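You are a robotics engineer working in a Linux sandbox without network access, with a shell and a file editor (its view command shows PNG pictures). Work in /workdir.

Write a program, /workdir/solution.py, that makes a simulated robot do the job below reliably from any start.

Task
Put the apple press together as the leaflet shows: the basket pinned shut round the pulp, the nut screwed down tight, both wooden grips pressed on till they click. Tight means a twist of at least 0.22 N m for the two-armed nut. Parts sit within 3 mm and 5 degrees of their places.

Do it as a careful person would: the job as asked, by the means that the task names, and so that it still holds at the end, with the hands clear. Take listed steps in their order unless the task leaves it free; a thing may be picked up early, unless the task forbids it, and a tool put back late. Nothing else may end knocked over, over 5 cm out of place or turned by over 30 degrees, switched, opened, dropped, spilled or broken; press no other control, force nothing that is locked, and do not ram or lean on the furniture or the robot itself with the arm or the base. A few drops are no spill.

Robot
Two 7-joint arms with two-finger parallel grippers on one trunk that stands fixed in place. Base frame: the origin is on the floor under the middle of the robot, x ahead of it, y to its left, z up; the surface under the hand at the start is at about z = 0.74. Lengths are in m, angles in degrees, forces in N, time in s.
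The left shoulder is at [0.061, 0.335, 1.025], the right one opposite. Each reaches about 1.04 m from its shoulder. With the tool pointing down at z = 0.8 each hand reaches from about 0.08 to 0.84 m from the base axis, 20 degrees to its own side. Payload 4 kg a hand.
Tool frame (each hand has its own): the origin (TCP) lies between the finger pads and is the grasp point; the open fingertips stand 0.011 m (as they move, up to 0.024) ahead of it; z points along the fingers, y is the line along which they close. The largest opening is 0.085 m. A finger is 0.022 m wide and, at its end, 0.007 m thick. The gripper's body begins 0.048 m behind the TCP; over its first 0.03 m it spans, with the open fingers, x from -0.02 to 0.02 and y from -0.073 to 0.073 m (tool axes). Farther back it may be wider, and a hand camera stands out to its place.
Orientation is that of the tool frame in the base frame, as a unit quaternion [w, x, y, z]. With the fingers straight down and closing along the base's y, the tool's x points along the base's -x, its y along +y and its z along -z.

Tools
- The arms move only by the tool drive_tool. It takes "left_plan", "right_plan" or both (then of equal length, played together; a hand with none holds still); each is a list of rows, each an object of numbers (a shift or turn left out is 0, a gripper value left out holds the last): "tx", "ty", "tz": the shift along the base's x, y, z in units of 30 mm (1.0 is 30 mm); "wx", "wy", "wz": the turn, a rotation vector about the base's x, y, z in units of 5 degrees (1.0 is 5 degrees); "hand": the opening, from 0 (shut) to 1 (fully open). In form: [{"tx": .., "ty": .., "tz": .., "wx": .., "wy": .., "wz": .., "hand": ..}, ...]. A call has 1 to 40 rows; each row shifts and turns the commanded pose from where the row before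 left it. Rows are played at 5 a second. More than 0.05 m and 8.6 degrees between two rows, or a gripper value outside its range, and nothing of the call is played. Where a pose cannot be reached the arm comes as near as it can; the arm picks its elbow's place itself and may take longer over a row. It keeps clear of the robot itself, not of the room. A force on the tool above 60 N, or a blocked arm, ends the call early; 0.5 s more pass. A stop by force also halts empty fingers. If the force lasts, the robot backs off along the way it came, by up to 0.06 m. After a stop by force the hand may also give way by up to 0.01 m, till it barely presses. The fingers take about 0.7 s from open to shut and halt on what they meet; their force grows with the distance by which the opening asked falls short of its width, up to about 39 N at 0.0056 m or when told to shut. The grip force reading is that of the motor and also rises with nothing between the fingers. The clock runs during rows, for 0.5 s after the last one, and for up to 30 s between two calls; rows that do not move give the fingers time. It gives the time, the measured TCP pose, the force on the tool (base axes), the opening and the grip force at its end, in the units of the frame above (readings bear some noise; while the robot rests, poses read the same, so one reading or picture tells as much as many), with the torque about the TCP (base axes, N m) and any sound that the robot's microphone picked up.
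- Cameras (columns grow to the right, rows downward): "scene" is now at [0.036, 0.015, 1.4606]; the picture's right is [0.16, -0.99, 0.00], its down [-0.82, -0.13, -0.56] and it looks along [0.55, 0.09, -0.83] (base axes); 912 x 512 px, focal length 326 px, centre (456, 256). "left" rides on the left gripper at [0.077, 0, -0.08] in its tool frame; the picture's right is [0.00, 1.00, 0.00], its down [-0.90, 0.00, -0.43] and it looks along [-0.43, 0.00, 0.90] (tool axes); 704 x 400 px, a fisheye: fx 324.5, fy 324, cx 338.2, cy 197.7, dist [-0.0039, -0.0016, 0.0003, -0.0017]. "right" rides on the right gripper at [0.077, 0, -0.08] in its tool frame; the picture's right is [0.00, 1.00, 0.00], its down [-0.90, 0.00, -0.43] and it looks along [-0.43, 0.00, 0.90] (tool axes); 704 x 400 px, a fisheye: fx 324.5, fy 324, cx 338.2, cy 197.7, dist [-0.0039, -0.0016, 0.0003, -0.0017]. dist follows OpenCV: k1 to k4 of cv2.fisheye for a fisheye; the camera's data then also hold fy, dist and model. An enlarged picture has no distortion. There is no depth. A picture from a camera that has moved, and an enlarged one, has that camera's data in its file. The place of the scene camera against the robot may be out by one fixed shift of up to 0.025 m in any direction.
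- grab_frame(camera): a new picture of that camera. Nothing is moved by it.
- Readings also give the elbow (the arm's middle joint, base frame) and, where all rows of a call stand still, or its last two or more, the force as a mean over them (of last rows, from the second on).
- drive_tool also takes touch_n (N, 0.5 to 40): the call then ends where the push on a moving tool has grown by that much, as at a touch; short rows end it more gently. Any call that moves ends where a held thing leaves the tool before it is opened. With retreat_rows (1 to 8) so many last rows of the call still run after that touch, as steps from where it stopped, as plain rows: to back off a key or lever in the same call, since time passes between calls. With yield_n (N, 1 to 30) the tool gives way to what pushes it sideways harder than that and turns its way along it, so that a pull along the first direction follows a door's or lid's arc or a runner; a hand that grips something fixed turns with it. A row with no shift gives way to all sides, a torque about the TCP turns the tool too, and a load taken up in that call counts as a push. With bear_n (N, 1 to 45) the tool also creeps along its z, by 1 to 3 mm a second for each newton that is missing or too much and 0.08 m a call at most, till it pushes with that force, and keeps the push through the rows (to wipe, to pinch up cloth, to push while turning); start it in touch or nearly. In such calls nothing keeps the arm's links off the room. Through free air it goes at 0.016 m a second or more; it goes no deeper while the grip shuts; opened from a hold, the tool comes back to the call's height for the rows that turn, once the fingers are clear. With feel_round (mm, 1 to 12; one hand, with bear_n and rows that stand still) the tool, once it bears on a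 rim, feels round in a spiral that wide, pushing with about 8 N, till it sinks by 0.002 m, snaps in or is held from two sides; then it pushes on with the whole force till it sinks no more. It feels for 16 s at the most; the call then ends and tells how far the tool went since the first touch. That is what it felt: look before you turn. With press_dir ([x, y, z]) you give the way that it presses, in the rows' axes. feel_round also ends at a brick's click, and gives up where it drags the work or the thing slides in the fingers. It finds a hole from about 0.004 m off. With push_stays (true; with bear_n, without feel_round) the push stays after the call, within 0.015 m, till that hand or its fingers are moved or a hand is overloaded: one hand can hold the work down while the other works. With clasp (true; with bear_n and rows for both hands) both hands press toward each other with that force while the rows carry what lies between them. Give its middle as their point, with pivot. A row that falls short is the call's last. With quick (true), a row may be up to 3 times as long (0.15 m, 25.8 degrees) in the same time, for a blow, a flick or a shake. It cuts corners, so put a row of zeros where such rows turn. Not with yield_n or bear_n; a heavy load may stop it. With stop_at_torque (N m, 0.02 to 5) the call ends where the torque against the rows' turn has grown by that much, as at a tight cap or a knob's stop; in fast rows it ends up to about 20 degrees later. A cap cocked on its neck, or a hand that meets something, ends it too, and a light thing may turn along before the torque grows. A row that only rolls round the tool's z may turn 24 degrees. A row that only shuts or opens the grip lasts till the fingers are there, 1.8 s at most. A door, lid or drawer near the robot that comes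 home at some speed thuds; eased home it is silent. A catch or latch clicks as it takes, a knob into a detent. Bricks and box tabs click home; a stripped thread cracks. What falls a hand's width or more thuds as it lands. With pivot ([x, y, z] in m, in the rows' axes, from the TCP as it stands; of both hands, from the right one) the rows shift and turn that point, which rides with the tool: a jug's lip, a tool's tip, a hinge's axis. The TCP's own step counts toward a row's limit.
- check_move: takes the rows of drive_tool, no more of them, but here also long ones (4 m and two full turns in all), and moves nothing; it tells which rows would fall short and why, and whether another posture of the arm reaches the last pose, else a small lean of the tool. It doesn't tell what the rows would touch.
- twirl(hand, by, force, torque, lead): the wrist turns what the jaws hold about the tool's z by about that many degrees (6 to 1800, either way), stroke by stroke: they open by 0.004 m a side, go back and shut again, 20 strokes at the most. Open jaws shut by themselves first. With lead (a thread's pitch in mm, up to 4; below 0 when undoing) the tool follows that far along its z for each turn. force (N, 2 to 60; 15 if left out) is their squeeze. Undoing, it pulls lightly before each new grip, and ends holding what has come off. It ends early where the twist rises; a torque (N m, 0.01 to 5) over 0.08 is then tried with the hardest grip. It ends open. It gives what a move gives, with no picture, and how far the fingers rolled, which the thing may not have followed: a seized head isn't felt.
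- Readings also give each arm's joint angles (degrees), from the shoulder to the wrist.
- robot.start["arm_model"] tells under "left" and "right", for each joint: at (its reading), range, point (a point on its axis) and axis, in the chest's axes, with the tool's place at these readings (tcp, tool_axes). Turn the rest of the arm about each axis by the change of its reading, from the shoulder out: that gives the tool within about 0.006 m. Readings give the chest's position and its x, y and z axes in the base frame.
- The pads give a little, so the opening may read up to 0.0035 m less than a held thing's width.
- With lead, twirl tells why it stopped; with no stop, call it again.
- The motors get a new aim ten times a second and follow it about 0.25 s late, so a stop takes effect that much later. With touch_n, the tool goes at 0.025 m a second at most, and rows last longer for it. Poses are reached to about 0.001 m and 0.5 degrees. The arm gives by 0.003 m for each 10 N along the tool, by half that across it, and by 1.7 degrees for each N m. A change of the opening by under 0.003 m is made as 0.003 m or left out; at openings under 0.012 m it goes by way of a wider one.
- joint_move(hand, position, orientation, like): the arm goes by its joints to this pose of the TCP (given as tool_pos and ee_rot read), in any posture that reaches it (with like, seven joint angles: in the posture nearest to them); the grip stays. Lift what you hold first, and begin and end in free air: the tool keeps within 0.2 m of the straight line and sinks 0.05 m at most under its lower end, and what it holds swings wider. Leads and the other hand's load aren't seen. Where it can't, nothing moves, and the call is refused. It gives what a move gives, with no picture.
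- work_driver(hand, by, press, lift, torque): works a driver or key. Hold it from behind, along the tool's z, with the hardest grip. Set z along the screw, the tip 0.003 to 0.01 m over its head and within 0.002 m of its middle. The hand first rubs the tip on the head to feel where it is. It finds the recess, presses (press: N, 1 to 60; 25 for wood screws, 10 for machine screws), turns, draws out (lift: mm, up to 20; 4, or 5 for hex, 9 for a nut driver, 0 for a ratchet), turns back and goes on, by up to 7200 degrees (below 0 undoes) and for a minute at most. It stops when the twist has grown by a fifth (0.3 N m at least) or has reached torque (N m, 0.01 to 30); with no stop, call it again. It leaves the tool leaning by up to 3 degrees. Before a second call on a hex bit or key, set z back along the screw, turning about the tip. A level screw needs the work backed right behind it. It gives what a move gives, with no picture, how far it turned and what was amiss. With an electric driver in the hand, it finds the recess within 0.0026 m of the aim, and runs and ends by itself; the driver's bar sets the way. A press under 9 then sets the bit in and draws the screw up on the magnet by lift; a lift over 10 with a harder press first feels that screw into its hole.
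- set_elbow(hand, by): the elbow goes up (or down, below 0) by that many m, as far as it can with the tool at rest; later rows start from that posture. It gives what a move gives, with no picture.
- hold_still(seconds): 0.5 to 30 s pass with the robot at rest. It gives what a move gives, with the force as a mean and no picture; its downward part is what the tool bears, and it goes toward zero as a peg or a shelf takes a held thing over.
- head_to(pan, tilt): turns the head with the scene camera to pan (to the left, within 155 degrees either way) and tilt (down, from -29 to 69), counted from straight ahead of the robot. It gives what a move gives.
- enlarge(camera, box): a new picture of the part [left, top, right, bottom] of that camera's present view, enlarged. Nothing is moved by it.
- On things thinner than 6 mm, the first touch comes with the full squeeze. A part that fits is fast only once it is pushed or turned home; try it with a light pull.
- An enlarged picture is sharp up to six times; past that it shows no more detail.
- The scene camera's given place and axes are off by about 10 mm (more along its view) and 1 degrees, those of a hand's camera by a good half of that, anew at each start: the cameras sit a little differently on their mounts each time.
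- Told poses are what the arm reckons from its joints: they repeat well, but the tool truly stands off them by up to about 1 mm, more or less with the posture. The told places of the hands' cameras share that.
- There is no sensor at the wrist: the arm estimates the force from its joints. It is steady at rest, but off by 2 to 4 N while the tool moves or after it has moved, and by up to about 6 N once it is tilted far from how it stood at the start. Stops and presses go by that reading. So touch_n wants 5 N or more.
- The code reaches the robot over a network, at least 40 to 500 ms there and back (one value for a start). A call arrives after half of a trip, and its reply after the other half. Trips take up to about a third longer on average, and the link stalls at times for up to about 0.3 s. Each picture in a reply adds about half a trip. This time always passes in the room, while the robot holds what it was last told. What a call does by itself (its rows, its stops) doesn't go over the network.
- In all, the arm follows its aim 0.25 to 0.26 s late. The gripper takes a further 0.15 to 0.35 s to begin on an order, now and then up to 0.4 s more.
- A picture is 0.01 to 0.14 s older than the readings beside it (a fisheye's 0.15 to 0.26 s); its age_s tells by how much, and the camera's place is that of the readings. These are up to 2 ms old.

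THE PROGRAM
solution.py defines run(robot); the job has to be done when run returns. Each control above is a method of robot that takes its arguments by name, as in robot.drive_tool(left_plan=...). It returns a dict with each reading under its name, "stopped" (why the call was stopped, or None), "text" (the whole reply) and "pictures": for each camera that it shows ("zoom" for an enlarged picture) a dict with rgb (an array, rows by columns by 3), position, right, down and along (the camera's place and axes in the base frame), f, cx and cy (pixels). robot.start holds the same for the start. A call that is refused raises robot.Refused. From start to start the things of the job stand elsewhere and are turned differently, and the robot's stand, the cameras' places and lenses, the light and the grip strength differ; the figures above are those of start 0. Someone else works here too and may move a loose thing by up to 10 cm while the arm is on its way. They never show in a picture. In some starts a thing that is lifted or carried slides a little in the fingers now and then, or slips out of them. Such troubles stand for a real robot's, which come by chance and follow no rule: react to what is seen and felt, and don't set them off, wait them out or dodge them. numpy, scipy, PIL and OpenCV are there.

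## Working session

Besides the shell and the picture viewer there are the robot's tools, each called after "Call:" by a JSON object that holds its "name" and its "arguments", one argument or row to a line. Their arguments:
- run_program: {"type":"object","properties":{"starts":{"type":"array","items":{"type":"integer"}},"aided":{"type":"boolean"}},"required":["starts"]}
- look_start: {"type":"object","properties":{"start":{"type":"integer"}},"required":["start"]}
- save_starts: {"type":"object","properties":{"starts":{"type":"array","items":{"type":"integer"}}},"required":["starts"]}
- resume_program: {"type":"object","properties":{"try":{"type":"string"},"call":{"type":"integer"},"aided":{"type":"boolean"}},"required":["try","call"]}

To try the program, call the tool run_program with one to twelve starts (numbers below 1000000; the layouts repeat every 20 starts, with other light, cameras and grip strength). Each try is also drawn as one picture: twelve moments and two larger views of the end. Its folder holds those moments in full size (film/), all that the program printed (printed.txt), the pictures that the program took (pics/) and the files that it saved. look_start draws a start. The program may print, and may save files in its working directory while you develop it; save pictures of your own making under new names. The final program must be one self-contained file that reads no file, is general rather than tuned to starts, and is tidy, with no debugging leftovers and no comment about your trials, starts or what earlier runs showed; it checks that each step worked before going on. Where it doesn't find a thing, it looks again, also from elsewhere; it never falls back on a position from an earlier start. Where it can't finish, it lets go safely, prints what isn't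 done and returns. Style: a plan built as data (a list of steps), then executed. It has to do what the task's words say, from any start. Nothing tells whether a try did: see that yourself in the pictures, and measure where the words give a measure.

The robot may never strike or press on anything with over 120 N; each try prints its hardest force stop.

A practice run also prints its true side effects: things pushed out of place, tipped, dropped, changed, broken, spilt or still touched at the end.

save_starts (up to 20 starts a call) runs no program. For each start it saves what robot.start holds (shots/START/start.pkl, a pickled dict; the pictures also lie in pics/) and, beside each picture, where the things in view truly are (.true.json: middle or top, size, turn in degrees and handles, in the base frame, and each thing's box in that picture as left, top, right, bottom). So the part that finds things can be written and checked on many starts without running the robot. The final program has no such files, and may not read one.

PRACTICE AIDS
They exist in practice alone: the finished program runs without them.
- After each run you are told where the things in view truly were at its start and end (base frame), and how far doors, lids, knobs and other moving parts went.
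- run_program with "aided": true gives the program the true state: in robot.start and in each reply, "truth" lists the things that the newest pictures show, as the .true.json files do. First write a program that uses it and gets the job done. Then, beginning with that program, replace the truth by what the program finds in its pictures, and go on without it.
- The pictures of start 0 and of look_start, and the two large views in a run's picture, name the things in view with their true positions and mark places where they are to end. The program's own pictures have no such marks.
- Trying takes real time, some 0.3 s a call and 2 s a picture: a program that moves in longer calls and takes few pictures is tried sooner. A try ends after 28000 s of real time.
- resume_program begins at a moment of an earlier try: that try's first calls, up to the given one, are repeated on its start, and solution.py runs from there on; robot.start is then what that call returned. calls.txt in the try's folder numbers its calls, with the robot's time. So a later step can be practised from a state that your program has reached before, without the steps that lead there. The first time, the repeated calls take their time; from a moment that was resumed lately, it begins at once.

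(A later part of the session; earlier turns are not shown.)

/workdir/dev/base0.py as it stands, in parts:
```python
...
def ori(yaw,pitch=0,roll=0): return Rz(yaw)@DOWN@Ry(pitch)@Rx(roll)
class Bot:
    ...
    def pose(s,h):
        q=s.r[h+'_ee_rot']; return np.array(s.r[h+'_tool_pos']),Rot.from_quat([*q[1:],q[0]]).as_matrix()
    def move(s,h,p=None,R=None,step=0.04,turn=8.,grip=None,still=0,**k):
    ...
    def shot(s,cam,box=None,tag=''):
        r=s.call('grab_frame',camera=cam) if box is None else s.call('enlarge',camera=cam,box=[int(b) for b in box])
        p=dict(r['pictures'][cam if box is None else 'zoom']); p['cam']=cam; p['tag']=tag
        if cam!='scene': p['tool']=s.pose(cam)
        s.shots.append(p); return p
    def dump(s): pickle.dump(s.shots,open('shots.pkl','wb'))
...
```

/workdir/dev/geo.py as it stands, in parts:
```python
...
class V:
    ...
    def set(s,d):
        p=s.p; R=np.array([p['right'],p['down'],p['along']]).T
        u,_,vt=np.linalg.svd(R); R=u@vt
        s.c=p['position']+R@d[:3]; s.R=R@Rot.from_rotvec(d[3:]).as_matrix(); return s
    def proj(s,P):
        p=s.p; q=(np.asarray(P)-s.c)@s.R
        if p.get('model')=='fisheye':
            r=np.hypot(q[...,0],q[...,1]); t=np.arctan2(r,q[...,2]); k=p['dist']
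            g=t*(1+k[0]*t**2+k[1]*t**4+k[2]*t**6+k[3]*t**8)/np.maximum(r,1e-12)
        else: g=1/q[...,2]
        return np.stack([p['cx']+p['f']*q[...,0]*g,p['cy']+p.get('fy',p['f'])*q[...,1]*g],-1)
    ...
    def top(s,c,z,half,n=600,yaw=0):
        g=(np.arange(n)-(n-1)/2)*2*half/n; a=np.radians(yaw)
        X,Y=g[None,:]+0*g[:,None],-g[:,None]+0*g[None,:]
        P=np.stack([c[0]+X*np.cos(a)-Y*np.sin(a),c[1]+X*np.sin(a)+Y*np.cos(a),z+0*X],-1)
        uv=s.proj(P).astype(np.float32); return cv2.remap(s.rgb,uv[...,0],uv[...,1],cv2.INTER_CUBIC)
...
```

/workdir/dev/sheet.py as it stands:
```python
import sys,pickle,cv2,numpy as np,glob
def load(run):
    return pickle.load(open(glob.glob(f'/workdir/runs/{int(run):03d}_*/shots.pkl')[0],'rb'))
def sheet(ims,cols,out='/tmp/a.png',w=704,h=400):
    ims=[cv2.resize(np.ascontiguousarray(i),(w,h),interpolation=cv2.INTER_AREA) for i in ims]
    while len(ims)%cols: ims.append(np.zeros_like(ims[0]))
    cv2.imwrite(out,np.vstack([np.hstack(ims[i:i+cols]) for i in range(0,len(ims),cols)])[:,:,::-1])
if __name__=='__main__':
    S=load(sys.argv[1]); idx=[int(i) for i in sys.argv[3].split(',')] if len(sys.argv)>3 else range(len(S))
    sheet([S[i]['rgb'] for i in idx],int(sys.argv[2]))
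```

View /tmp/a.png

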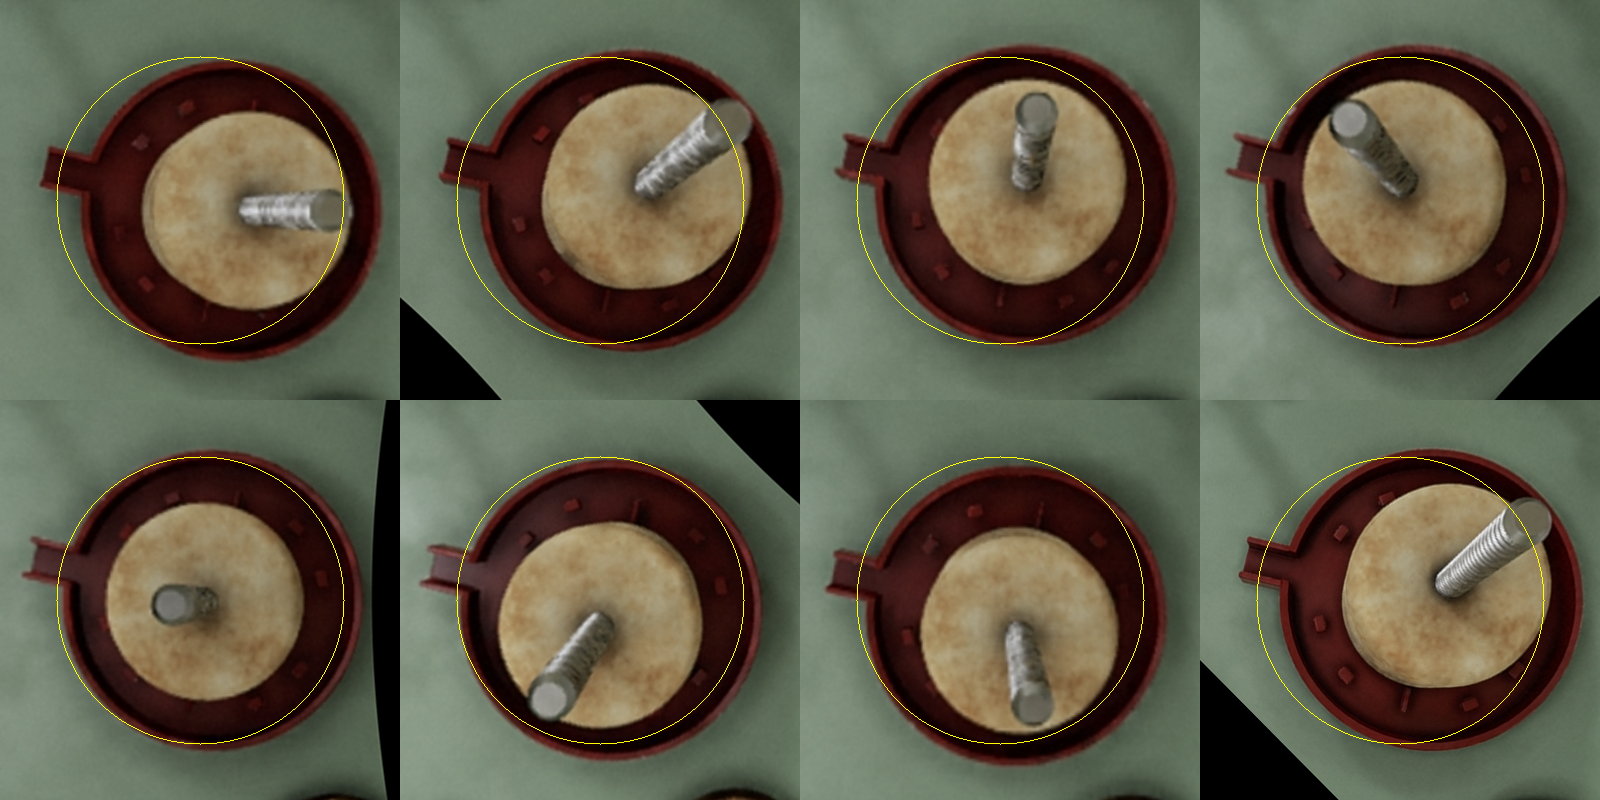

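```bash
cd /workdir/dev; cat >> geo.py <<'E'
def edges(v,P,Q,reach,mode='any'):
    """P points, Q points a bit along the tangent (ccw) -> target uv, normal, ok"""
    uv=v.proj(P); t=v.proj(Q)-uv; t/=np.linalg.norm(t,axis=1,keepdims=True); n=np.stack([-t[:,1],t[:,0]],1)
    s=np.arange(-reach-3,reach+3.01,.5)
    if not hasattr(v,'sm'): v.sm=cv2.GaussianBlur(v.rgb.astype(np.float32),(0,0),.8)
    X=(uv[:,None]+n[:,None]*s[None,:,None]).astype(np.float32)
    pr=cv2.remap(v.sm,X[...,0],X[...,1],cv2.INTER_LINEAR,borderMode=cv2.BORDER_REPLICATE)
    g=np.linalg.norm(pr[:,2:]-pr[:,:-2],axis=2); g=np.pad(g,((0,0),(1,1)))
    sc=g*(abs(s)<=reach)
    if mode=='sil':
        gr=(pr[...,1]-pr[...,0])/(pr[...,1]+pr[...,0]+10); sc=sc*(np.roll(gr,-5,1)>0.02)*(np.roll(gr,5,1)<0.02)
    k=np.clip(sc.argmax(1),1,len(s)-2); i=np.arange(len(P)); a,b,c=g[i,k-1],g[i,k],g[i,k+1]
    off=s[k]+.25*(a-c)/np.minimum(a-2*b+c,-1e-6)
    ok=(sc[i,k]>4)&(b>=a)&(b>=c)
    return uv+n*off[:,None],n,ok
def circ(c,r,a): return np.stack([c[0]+r*np.cos(a),c[1]+r*np.sin(a),c[2]+0*a],1)
def fit(Vs,model,x0,reaches=(12,6,3,2),mode='any',prior=None,show=True):
    """model(x,view,da)-> points; may set the mount"""
    x=np.array(x0,float)
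    for reach in reaches:
        E=[edges(v,model(x,v,0),model(x,v,1e-3),reach,mode) for v in Vs]
        def res(x):
            r=[((v.proj(model(x,v,0))-u)*n).sum(1)[ok] for v,(u,n,ok) in zip(Vs,E)]
            if prior is not None: r.append(prior(x))
            return np.concatenate(r)
        x=least_squares(res,x,loss='cauchy',f_scale=max(reach/5,.4),x_scale=1e-3).x
    r=res(x)
    if show: print('n',len(r),'med %.2f'%np.median(abs(r)),x*1000)
    return x
E
cat > t.py <<'E'
from geo import *
S=load(3); A=np.linspace(0,2*np.pi,120,endpoint=False)
for sel in (S[0:14:2],S[1:14:2]):
  Vs=[V(p) for p in sel]
  def m(x,v,da):
    v.set(x[6:12]); return circ([x[0],x[1],x[2]],x[3],A[np.cos(A-np.radians(167))<.96]+da)
  x=fit(Vs,m,[.529,.1117,.785,.09,.921,.008,0,0,0,0,0,0],mode='sil',prior=lambda x:np.r_[x[6:9]/.004,x[9:]/.01,(x[4]-.921)*1e3,(x[5]-.008)*1e3])
import json
print({(t['name'],tuple(t['size'])) for i in range(20) for t in json.load(open(f'../shots/{i}/pics/000_scene.true.json'))['things']})
E
python3 t.py
```

```text
n 724 med 0.14 [527.9037 111.4598 794.3245  91.3287 921.       8.      -2.6779   1.0191 -10.1032   0.7689  13.2323   8.5744]
n 727 med 0.13 [527.7849 111.5626 814.0558  91.2284 921.       8.      -2.4905   9.0145 -27.3289   1.0625  12.2767   5.2822]
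{('basket half with red eyes', (0.176, 0.072, 0.085)), ('thick steel washer', (0.038, 0.036, 0.008)), ('brass-headed pin', (0.015, 0.015, 0.054)), ('iron press pan', (0.18, 0.209, 0.181)), ('wooden grip', (0.024, 0.024, 0.042)), ('leaflet', (0.42, 0.193, 0.265)), ('basket half with black eyes', (0.176, 0.072, 0.085)), ('dark spacer block', (0.05, 0.05, 0.015)), ('two-armed nut', (0.122, 0.03, 0.04)), ('pin holder', (0.05, 0.05, 0.036)), ('pressing disc', (0.108, 0.105, 0.032))}
```

```bash
cd /workdir/dev; cat >> base0.py <<'E'
    def look(s,h,P,half,tag=''):
        p,R=s.pose(h); c=p+R@np.array([.077,0,-.08]); A=R@np.array([[0,1,0],[-.9022,0,-.4313],[-.4313,0,.9022]]).T
        q=(np.array(P)-c)@A; r=np.hypot(q[0],q[1]); t=np.arctan2(r,q[2]); u=338.2+324.5*t*q[0]/r; v=197.7+324*t*q[1]/r
        k=max(20,324.5*half/np.linalg.norm(q))
        return s.shot(h,[max(0,u-k),max(0,v-k),min(704,u+k),min(400,v+k)],tag)
E
cat > e1.py <<'E'
def run(robot):
    b=Bot(robot); C=np.array([0.529,0.1117,0.])
    b.move('right',[0.45,-0.35,1.1])
    for yaw,z,pitch,off in [(0,1.0,0,[0,0]),(90,1.0,0,[0,0]),(180,1.0,0,[0,0]),(270,1.0,0,[0,0]),(180,.98,20,[-.13,0]),(90,1.0,-30,[0,-.07]),(90,.96,30,[0,.15]),(90,1.12,0,[0.08,0.05])]:
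        b.move('left',C+[*off,z],ori(yaw,pitch),still=3)
        b.look('left',C+[0,0,.79],.125,'panL'); b.look('left',C+[0,0,.915],.025,'spinL')
    for P,n in (([0.586,0.346,0.79],'black'),([0.391,0.338,0.79],'red')):
      for yaw,pitch,off in ((90,0,[0,0]),(0,0,[0,0]),(90,25,[0,.1]),(180,0,[0,0]),(270,0,[0,0]),(180,0,[-.07,0])):
        b.move('left',np.array(P)+[*off,0.13],ori(yaw,pitch),still=3)
        b.look('left',P,.1,n)
      b.move('left',None,ori(90))
    for yaw in (90,0,180):
        if yaw==180: b.move('left',None,ori(90))
        b.move('left',[0.452,0.5,0.85],ori(yaw),still=3); b.look('left',[0.452,0.5,0.78],.045,'pin')
    b.move('left',[0.4,0.45,1.1],ori(90))
    for yaw,z,pitch,off in [(0,1.0,0,[0,0]),(-90,1.0,0,[0,0]),(-180,1.0,0,[0,0]),(-270,1.0,0,[0,0]),(-180,.98,20,[-.13,0]),(-90,1.0,-30,[0,.07]),(-90,.96,30,[0,-.15]),(-90,1.12,0,[0.08,-0.05])]:
        b.move('right',C+[*off,z],ori(yaw,pitch),still=3)
        b.look('right',C+[0,0,.79],.125,'panR'); b.look('right',C+[0,0,.915],.025,'spinR')
    b.move('right',[0.5,-0.1,1.0])
    for P,n,h in (([0.608,-0.074,0.756],'disc',.07),([0.406,-0.069,0.747],'spacer',.04),([0.383,-0.198,0.744],'washer',.035),([0.326,-0.141,0.76],'nut',.075),([0.477,-0.251,0.761],'grip',.035)):
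      for yaw,pitch,off in ((-90,0,[0,0]),(0,0,[0,0]),(-90,25,[0,-.07]),(-180,0,[0,0])):
        if n=='disc' and yaw==-180: yaw=-135
        b.move('right',np.array(P)+[*off,0.11],ori(yaw,pitch),still=3)
        b.look('right',P,h,n)
    b.dump()
E
cat base0.py e1.py > ../solution.py
```

```text
(no output)
```

Call:
{"name": "run_program", "arguments": {
  "starts": [0]
}}

```text
start 0: the program ran to its end; ended at 191 s after 124 calls; force stops 0; side effects: none; picture: runs/004_start0/film.png
truly, at the start (base frame, m): iron press pan middle [0.515, 0.115, 0.83], turned -103.0 degrees; basket half with black eyes middle [0.586, 0.346, 0.783], turned -56.0 degrees; basket half with red eyes middle [0.391, 0.338, 0.783], turned 71.0 degrees; pressing disc middle [0.608, -0.074, 0.756], turned -81.0 degrees; thick steel washer middle [0.383, -0.198, 0.744], turned -112.0 degrees; brass-headed pin middle [0.452, 0.5, 0.771], turned -84.0 degrees; dark spacer block middle [0.406, -0.069, 0.747], turned -63.0 degrees; brass-headed pin middle [0.598, 0.518, 0.771], turned -84.0 degrees; dark spacer block middle [0.491, -0.094, 0.747], turned -72.0 degrees; two-armed nut middle [0.326, -0.141, 0.76], turned -93.0 degrees; wooden grip middle [0.477, -0.251, 0.761], turned -78.0 degrees; wooden grip middle [0.674, -0.283, 0.761], turned -125.0 degrees
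truly, at the end (base frame, m): iron press pan middle [0.515, 0.115, 0.83], turned -103.0 degrees; basket half with black eyes middle [0.586, 0.346, 0.783], turned -56.0 degrees; basket half with red eyes middle [0.391, 0.338, 0.783], turned 71.0 degrees; pressing disc middle [0.608, -0.074, 0.756], turned -81.0 degrees; thick steel washer middle [0.383, -0.198, 0.744], turned -112.0 degrees; brass-headed pin middle [0.452, 0.5, 0.771], turned -84.0 degrees; dark spacer block middle [0.406, -0.069, 0.747], turned -63.0 degrees; brass-headed pin middle [0.598, 0.518, 0.771], turned -84.0 degrees; dark spacer block middle [0.491, -0.094, 0.747], turned -72.0 degrees; two-armed nut middle [0.326, -0.141, 0.76], turned -93.0 degrees; wooden grip middle [0.477, -0.251, 0.761], turned -78.0 degrees; wooden grip middle [0.674, -0.283, 0.761], turned -125.0 degrees; pin holder middle [0.452, 0.5, 0.758], turned -84.0 degrees; pin holder middle [0.598, 0.518, 0.758], turned -84.0 degrees
[-29.3, 39.8, -57.0, 120.2, 19.0, 28.3, 55.7] stop None []
 147.2 move r [ 0.4061 -0.0686  0.8568] err [ 0.1  0.4 -0.2] yaw 179.9 F [-1.2, -1.4, -3.1] M [0.03, -0.4, 0.08] w 0.0852 gf 0.1 j [32.8, 30.4, -6.2, 104.9, 4.9, 44.8, -41.7] stop None []
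 150.9 move r [ 0.3833 -0.1987  0.8544] err [ 0.3 -0.7  0.4] yaw -90.2 F [0.1, -1.1, -1.5] M [0.04, 0.05, 0.06] w 0.0852 gf 0.0 j [-2.5, 26.4, -33.0, 119.6, 22.7, 40.3, 44.4] stop None []
 154.5 move r [ 0.3834 -0.1971  0.8543] err [0.4 0.9 0.3] yaw 0.2 F [0.4, -1.2, -0.8] M [0.05, -0.04, 0.05] w 0.0852 gf 0.1 j [-18.4, 35.6, -57.9, 119.0, 41.2, 48.3, 116.1] stop None []
 158.2 move r [ 0.3835 -0.2685  0.854 ] err [ 0.5 -0.5  0. ] yaw -90.1 F [-0.1, -1.4, -1.5] M [0.13, -0.01, 0.07] w 0.0852 gf 0.1 j [-49.7, 36.1, -52.6, 124.4, 5.5, 33.2, 88.1] stop None []
 161.8 move r [ 0.3836 -0.1974  0.8541] err [0.6 0.6 0.1] yaw 180.0 F [-0.3, -1.7, -1.4] M [0.19, -0.12, 0.21] w 0.0852 gf 0.0 j [20.5, 22.1, -2.1, 120.9, 1.5, 36.6, -23.7] stop None []
 165.4 move r [ 0.3258 -0.1415  0.8702] err [-0.2 -0.5  0.2] yaw -90.2 F [0.7, -0.7, -1.8] M [0.27, 0.14, -0.01] w 0.0852 gf 0.1 j [13.9, 20.6, -27.4, 122.6, 15.4, 40.1, 38.2] stop None []
 169.1 move r [ 0.3255 -0.1413  0.87  ] err [-0.5 -0.3  0. ] yaw 0.2 F [0.1, -0.4, -0.5] M [0.04, 0.15, 0.14] w 0.0852 gf 0.0 j [-4.1, 27.7, -52.6, 121.9, 31.4, 45.1, 111.7] stop None []
 172.7 move r [ 0.3256 -0.2108  0.8702] err [-0.4  0.2  0.2] yaw -90.0 F [-0.1, 0.7, -0.8] M [-0.16, 0.1, 0.16] w 0.0852 gf 0.2 j [-43.5, 25.9, -52.9, 134.3, -9.4, 27.1, 92.3] stop None []
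 176.4 move r [ 0.3258 -0.1414  0.8698] err [-0.2 -0.4 -0.2] yaw -179.9 F [0.0, -0.8, 0.0] M [0.11, -0.06, 0.12] w 0.0852 gf 0.0 j [46.3, 17.9, 13.7, 124.0, -6.3, 38.6, -28.3] stop None []
 180.2 move r [ 0.4773 -0.2505  0.8717] err [0.3 0.5 0.7] yaw -90.3 F [0.4, -1.8, 0.5] M [0.0, 0.17, 0.01] w 0.0852 gf 0.1 j [6.1, 28.2, -6.7, 105.3, 4.8, 46.9, 74.4] stop None []
 183.8 move r [ 0.4771 -0.2505  0.8697] err [ 0.1  0.5 -1.3] yaw 0.1 F [1.1, -2.0, -0.3] M [0.23, 0.07, 0.06] w 0.0852 gf 0.0 j [-10.7, 31.9, -31.1, 104.9, 21.3, 49.0, 149.4] stop None []
 187.4 move r [ 0.477  -0.3216  0.8718] err [ 0.  -0.6  0.8] yaw -89.9 F [0.6, 0.2, -0.7] M [-0.11, 0.12, 0.24] w 0.0852 gf 0.0 j [-31.0, 33.7, -21.0, 105.1, -17.0, 49.9, 114.6] stop None []
 191.1 move r [ 0.4767 -0.2507  0.87  ] err [-0.3  0.3 -1. ] yaw 179.9 F [0.0, -1.4, -0.8] M [0.23, -0.09, -0.02] w 0.0852 gf 0.1 j [22.5, 28.3, 16.6, 106.2, -10.5, 47.1, -0.7] stop None []
```

```bash
cd /workdir/dev; python3 -c "
from geo import *
S=load(4); print([(i,p['tag'],int(p['f'])) for i,p in enumerate(S)])
sheet([S[i]['rgb'] for i in (0,10,1,11,18,24,27,29,48,52,56,60,63,64,49,61)],4,w=440,h=440)"
```

```text
[(0, 'panL', 685), (1, 'spinL', 2501), (2, 'panL', 686), (3, 'spinL', 2529), (4, 'panL', 686), (5, 'spinL', 2529), (6, 'panL', 687), (7, 'spinL', 2529), (8, 'panL', 689), (9, 'spinL', 2270), (10, 'panL', 678), (11, 'spinL', 2626), (12, 'panL', 692), (13, 'spinL', 2380), (14, 'panL', 934), (15, 'spinL', 2626), (16, 'black', 651), (17, 'black', 650), (18, 'black', 695), (19, 'black', 650), (20, 'black', 650), (21, 'black', 584), (22, 'red', 647), (23, 'red', 650), (24, 'red', 692), (25, 'red', 647), (26, 'red', 654), (27, 'red', 582), (28, 'pin', 1245), (29, 'pin', 1251), (30, 'pin', 1259), (31, 'panR', 684), (32, 'spinR',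 2533), (33, 'panR', 686), (34, 'spinR', 2529), (35, 'panR', 685), (36, 'spinR', 2529), (37, 'panR', 686), (38, 'spinR', 2529), (39, 'panR', 689), (40, 'spinR', 2270), (41, 'panR', 649), (42, 'spinR', 2293), (43, 'panR', 692), (44, 'spinR', 2413), (45, 'panR', 884), (46, 'spinR', 2626), (47, 'disc', 934), (48, 'disc', 934), (49, 'disc', 966), (50, 'disc', 935), (51, 'spacer', 1718), (52, 'spacer', 1735), (53, 'spacer', 1817), (54, 'spacer', 1750), (55, 'washer', 1994), (56, 'washer', 2020), (57, 'washer', 2070), (58, 'washer', 2007), (59, 'nut', 855), (60, 'nut', 859), (61, 'nut', 888), (62, 'nut', 859), (63, 'grip', 1999), (64, 'grip', 1989), (65, 'grip', 2089), (66, 'grip', 1982)]
```

View /tmp/a.png

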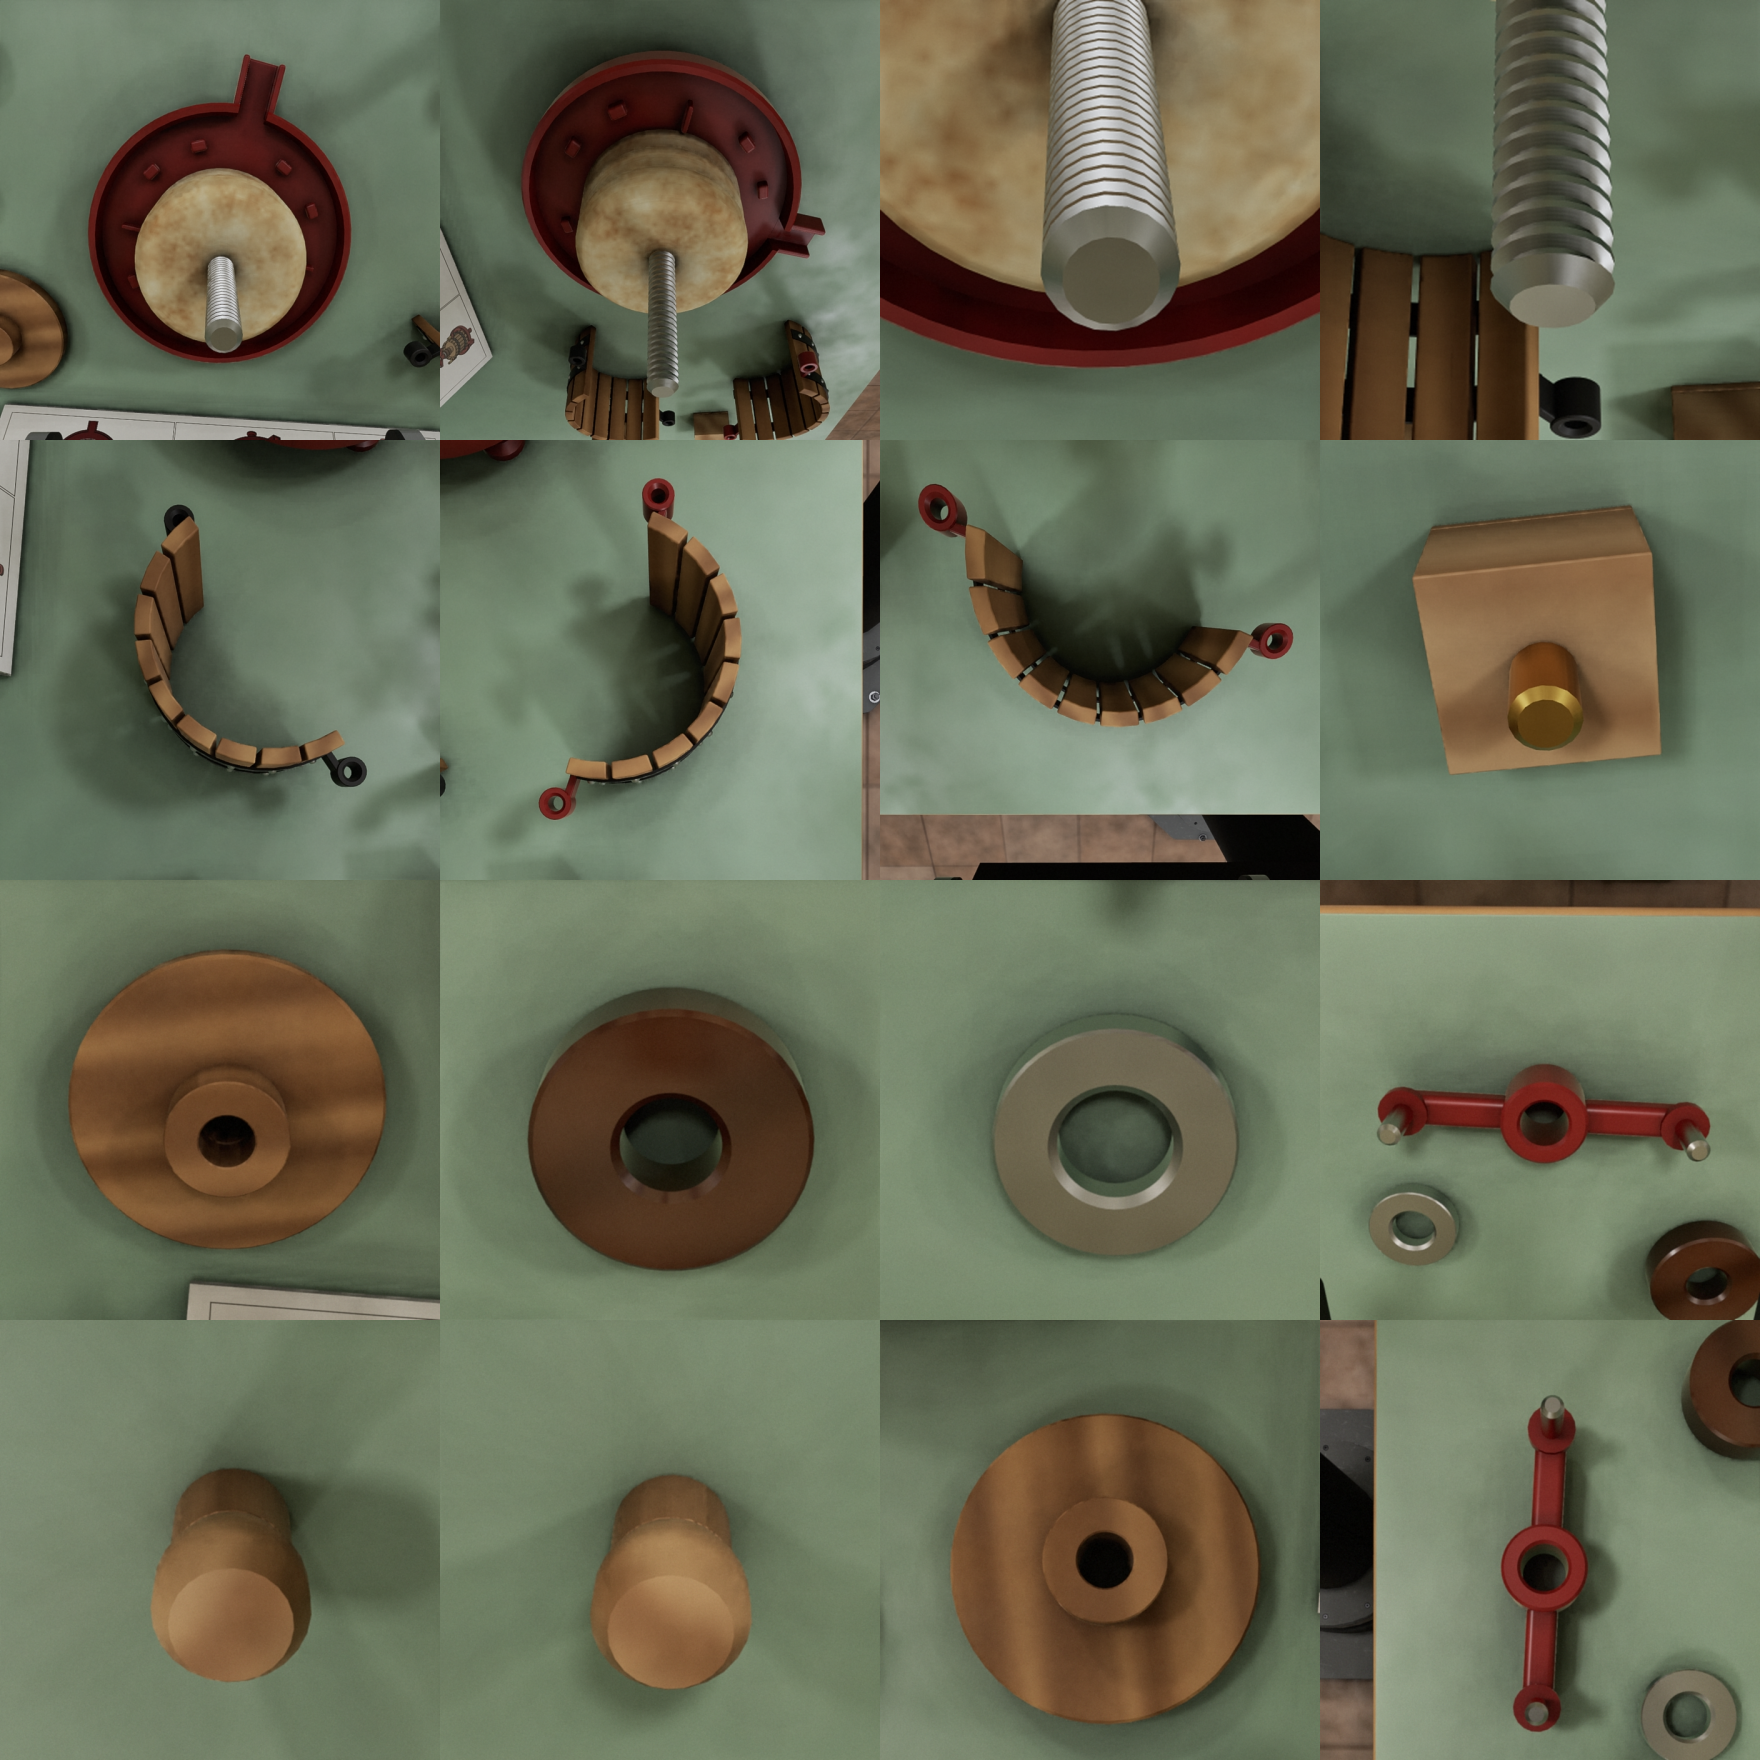

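```bash
cd /workdir/dev; cat > t.py <<'E'
from geo import *
S=load(4); A=np.linspace(0,2*np.pi,120,endpoint=False)
for h in 'LR':
  Vp=[V(p) for p in S if p['tag']=='pan'+h]; Vs=[V(p) for p in S if p['tag']=='spin'+h]
  def m(x,v,da):
    v.set(x[6:12])
    if v.p['tag'][0]=='s': return circ([x[12],x[13],x[4]],x[5],A[::2]+da)
    d=v.c[:2]-[.528,.1115]; a=A[(np.cos(A-np.radians(167))<.96)]
    near=(d[0]*np.cos(a)+d[1]*np.sin(a))>.085
    return circ([x[0],x[1],x[2]],x[3],a[~near]+da)
  pr=lambda x:np.r_[x[6:9]/.02,x[9:12]/.05,(x[4]-.921)*1e1,(x[5]-.005)*1e1,(x[12:14]-x[:2])*10]
  x=fit(Vp,m,[.528,.1115,.785,.091,.921,.005,0,0,0,0,0,0,.528,.1115],mode='sil',prior=pr,reaches=(20,10,4,2))
  x[12:14]=x[:2]
  ims=[]
  for v in Vs:
    v.set(x[6:12]); ims.append(v.top(x[:2],.921,.012,200))
  x=fit(Vp+Vs,m,x,prior=pr,reaches=(12,8,4,2))
  for v in Vs:
    v.set(x[6:12]); ims.append(v.top(x[:2],x[4],.012,200))
  print([np.round((fit([v],lambda y,v,da:circ([y[0],y[1],x[4]],x[5],A+da),x[:2],reaches=(8,3),show=False)-x[:2])*1000,2) for v in Vs])
  np.save(f'd0{h}.npy',x[6:12]); sheet(ims,8,f'/tmp/{h}.png',200,200)
cv2.imwrite('/tmp/a.png',np.vstack([cv2.imread(f'/tmp/{h}.png') for h in 'LR']))
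E
python3 t.py
```

```text
Traceback (most recent call last):
  File "/workdir/dev/t.py", line 12, in <module>
    x=fit(Vp,m,[.528,.1115,.785,.091,.921,.005,0,0,0,0,0,0,.528,.1115],mode='sil',prior=pr,reaches=(20,10,4,2))
  File "/workdir/dev/geo.py", line 84, in fit
    x=least_squares(res,x,loss='cauchy',f_scale=max(reach/5,.4),x_scale=1e-3).x
      ~~~~~~~~~~~~~^^^^^^^^^^^^^^^^^^^^^^^^^^^^^^^^^^^^^^^^^^^^^^^^^^^^^^^^^^
  File "/workdir/dev/geo.py", line 81, in res
    r=[((v.proj(model(x,v,0))-u)*n).sum(1)[ok] for v,(u,n,ok) in zip(Vs,E)]
         ~~~~~~~~~~~~~~~~~~~~^~
ValueError: operands could not be broadcast together with shapes (61,2) (109,2) 
```

View /tmp/a.png

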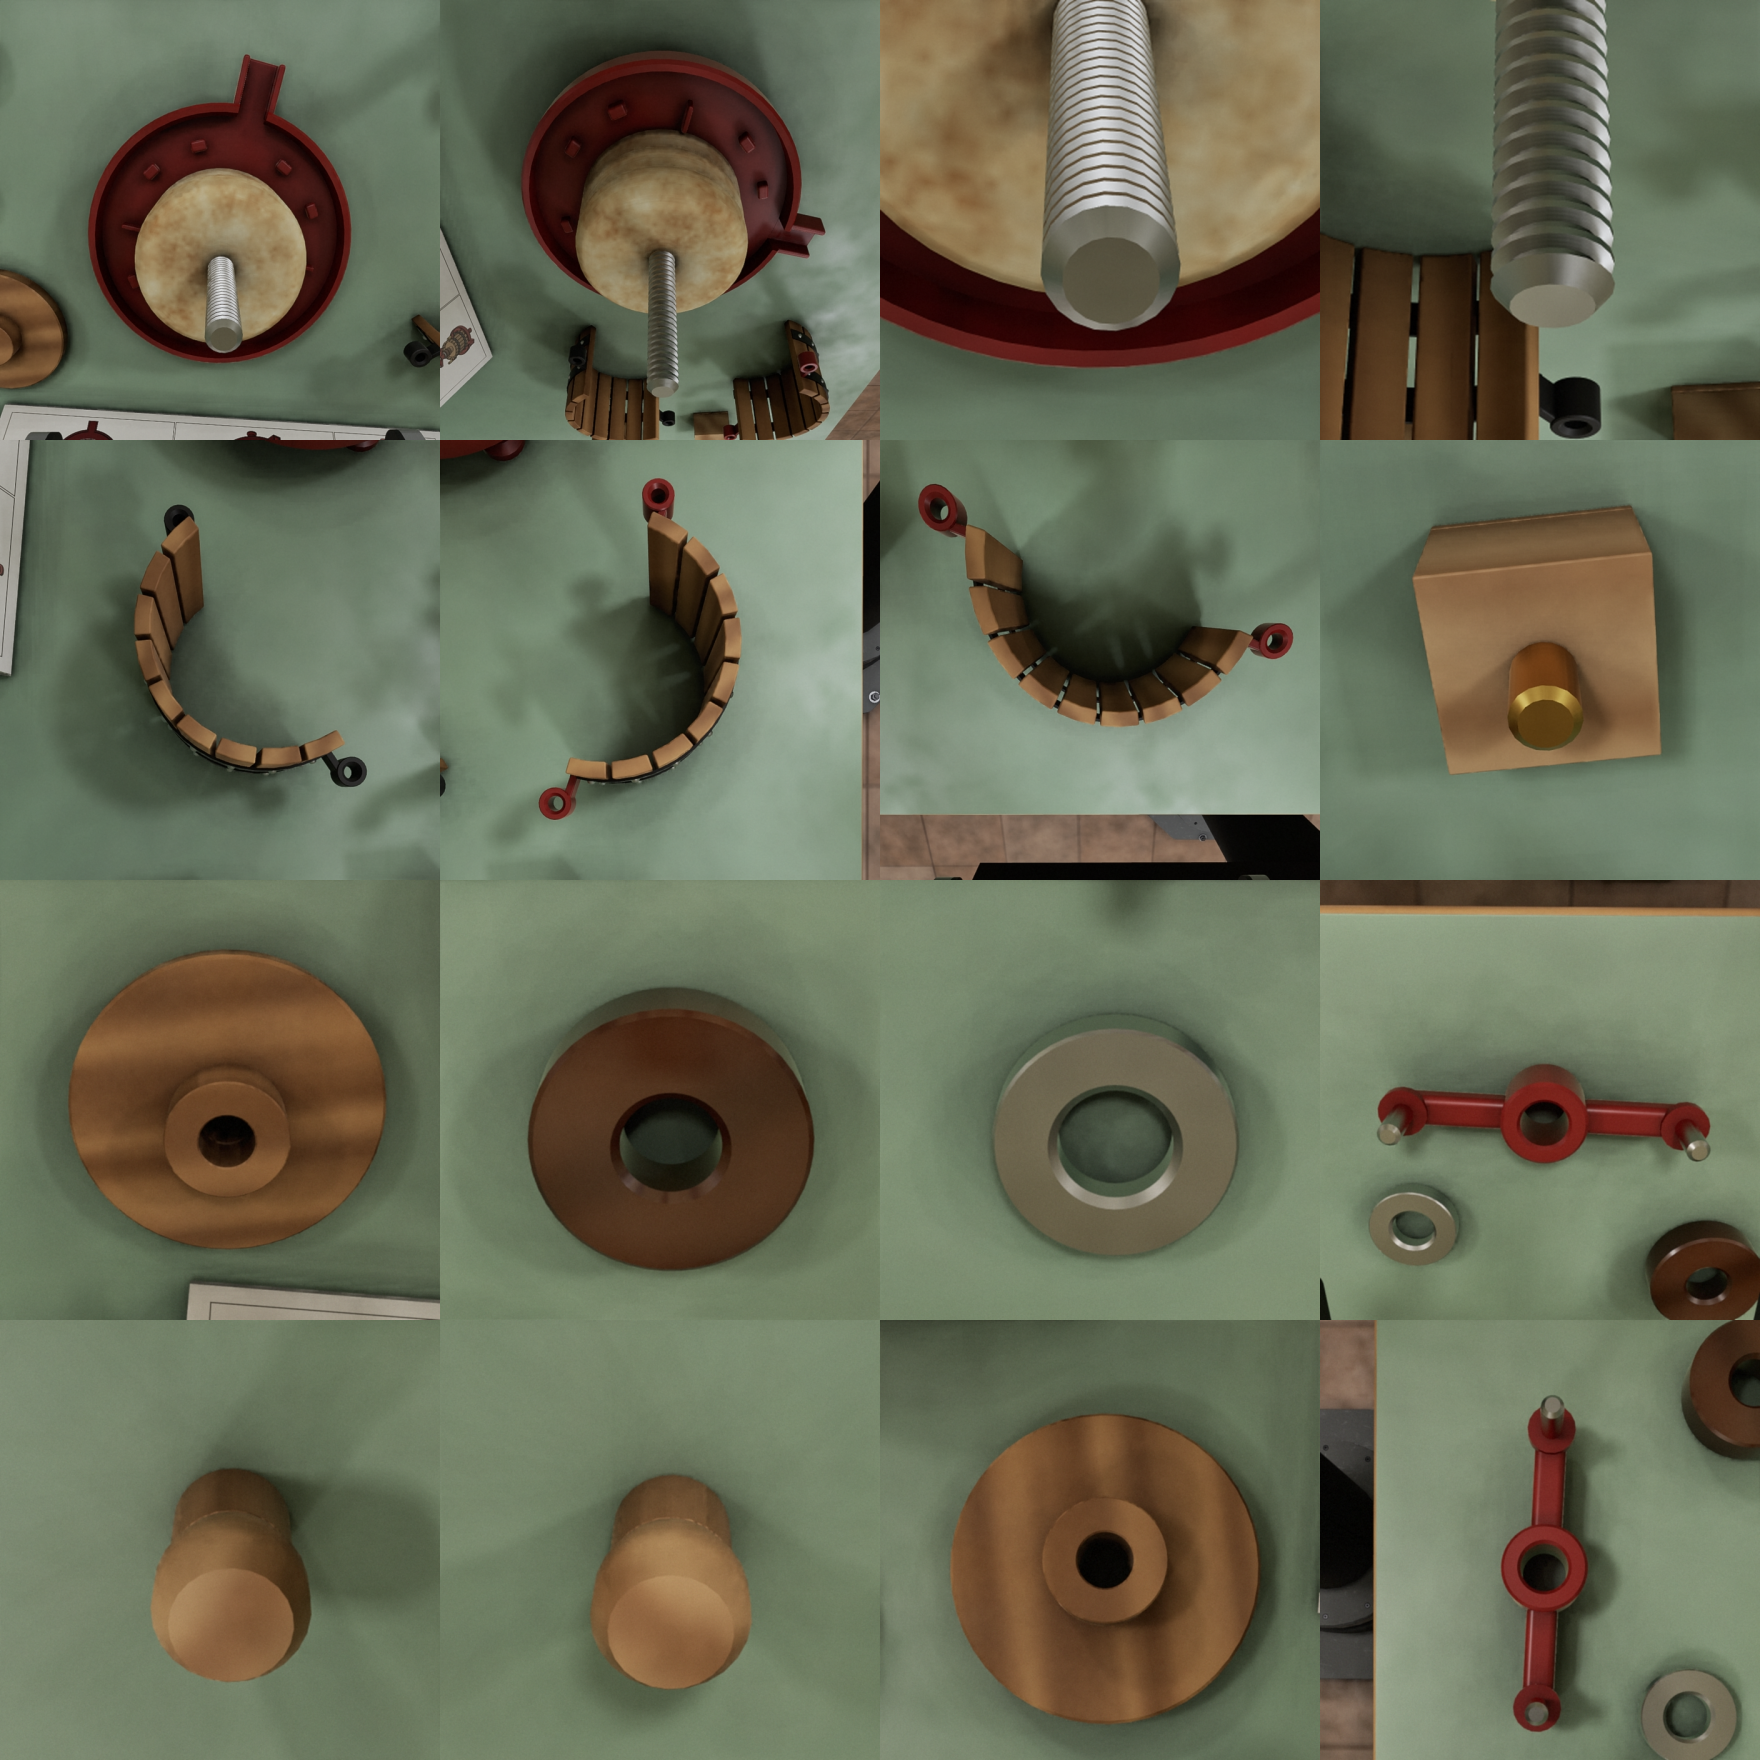

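```bash
cd /workdir/dev; rm -f /tmp/a.png; sed -i "s/d=v.c\[:2\]-/d=v.p['position'][:2]-/" t.py; python3 t.py 2>&1 | tail
```

```text
n 773 med 0.22 [527.7895 111.4354 783.0182  92.0575 921.       5.      -1.8918  -3.3247  -1.9383   3.0115  10.3281   3.9984 527.7895 111.4354]
n 1111 med 0.32 [527.7639 111.4285 782.7536  92.0454 922.2666   5.4751  -2.2937  -3.768   -1.6576   2.1993  11.5874   3.74   527.6866 111.4436]
[array([0.21, 0.17]), array([-0.15,  0.06]), array([-0.02,  0.02]), array([-0.1 , -0.03]), array([-0.21,  0.44]), array([-0.12, -0.02]), array([-0.07,  0.01]), array([-0.08,  0.15])]
n 462 med 0.24 [528.1984 111.9529 782.5687  91.776  921.       5.       2.4952  -4.7513   7.5433   0.4029 -14.0843   1.052  528.1984 111.9529]
n 1121 med 0.34 [528.1865 112.0132 783.2013  92.2479 923.2146   5.4966  -0.0146  -3.5664   5.1456   1.9684  -5.5033  -2.7531 527.9098 111.9433]
[array([-0.19, -0.35]), array([-0.65,  0.02]), array([-0.29, -0.06]), array([-0.29, -0.09]), array([-0.29, -0.06]), array([-0.25, -0.1 ]), array([0.24, 0.03]), array([-0.26, -0.05])]
```

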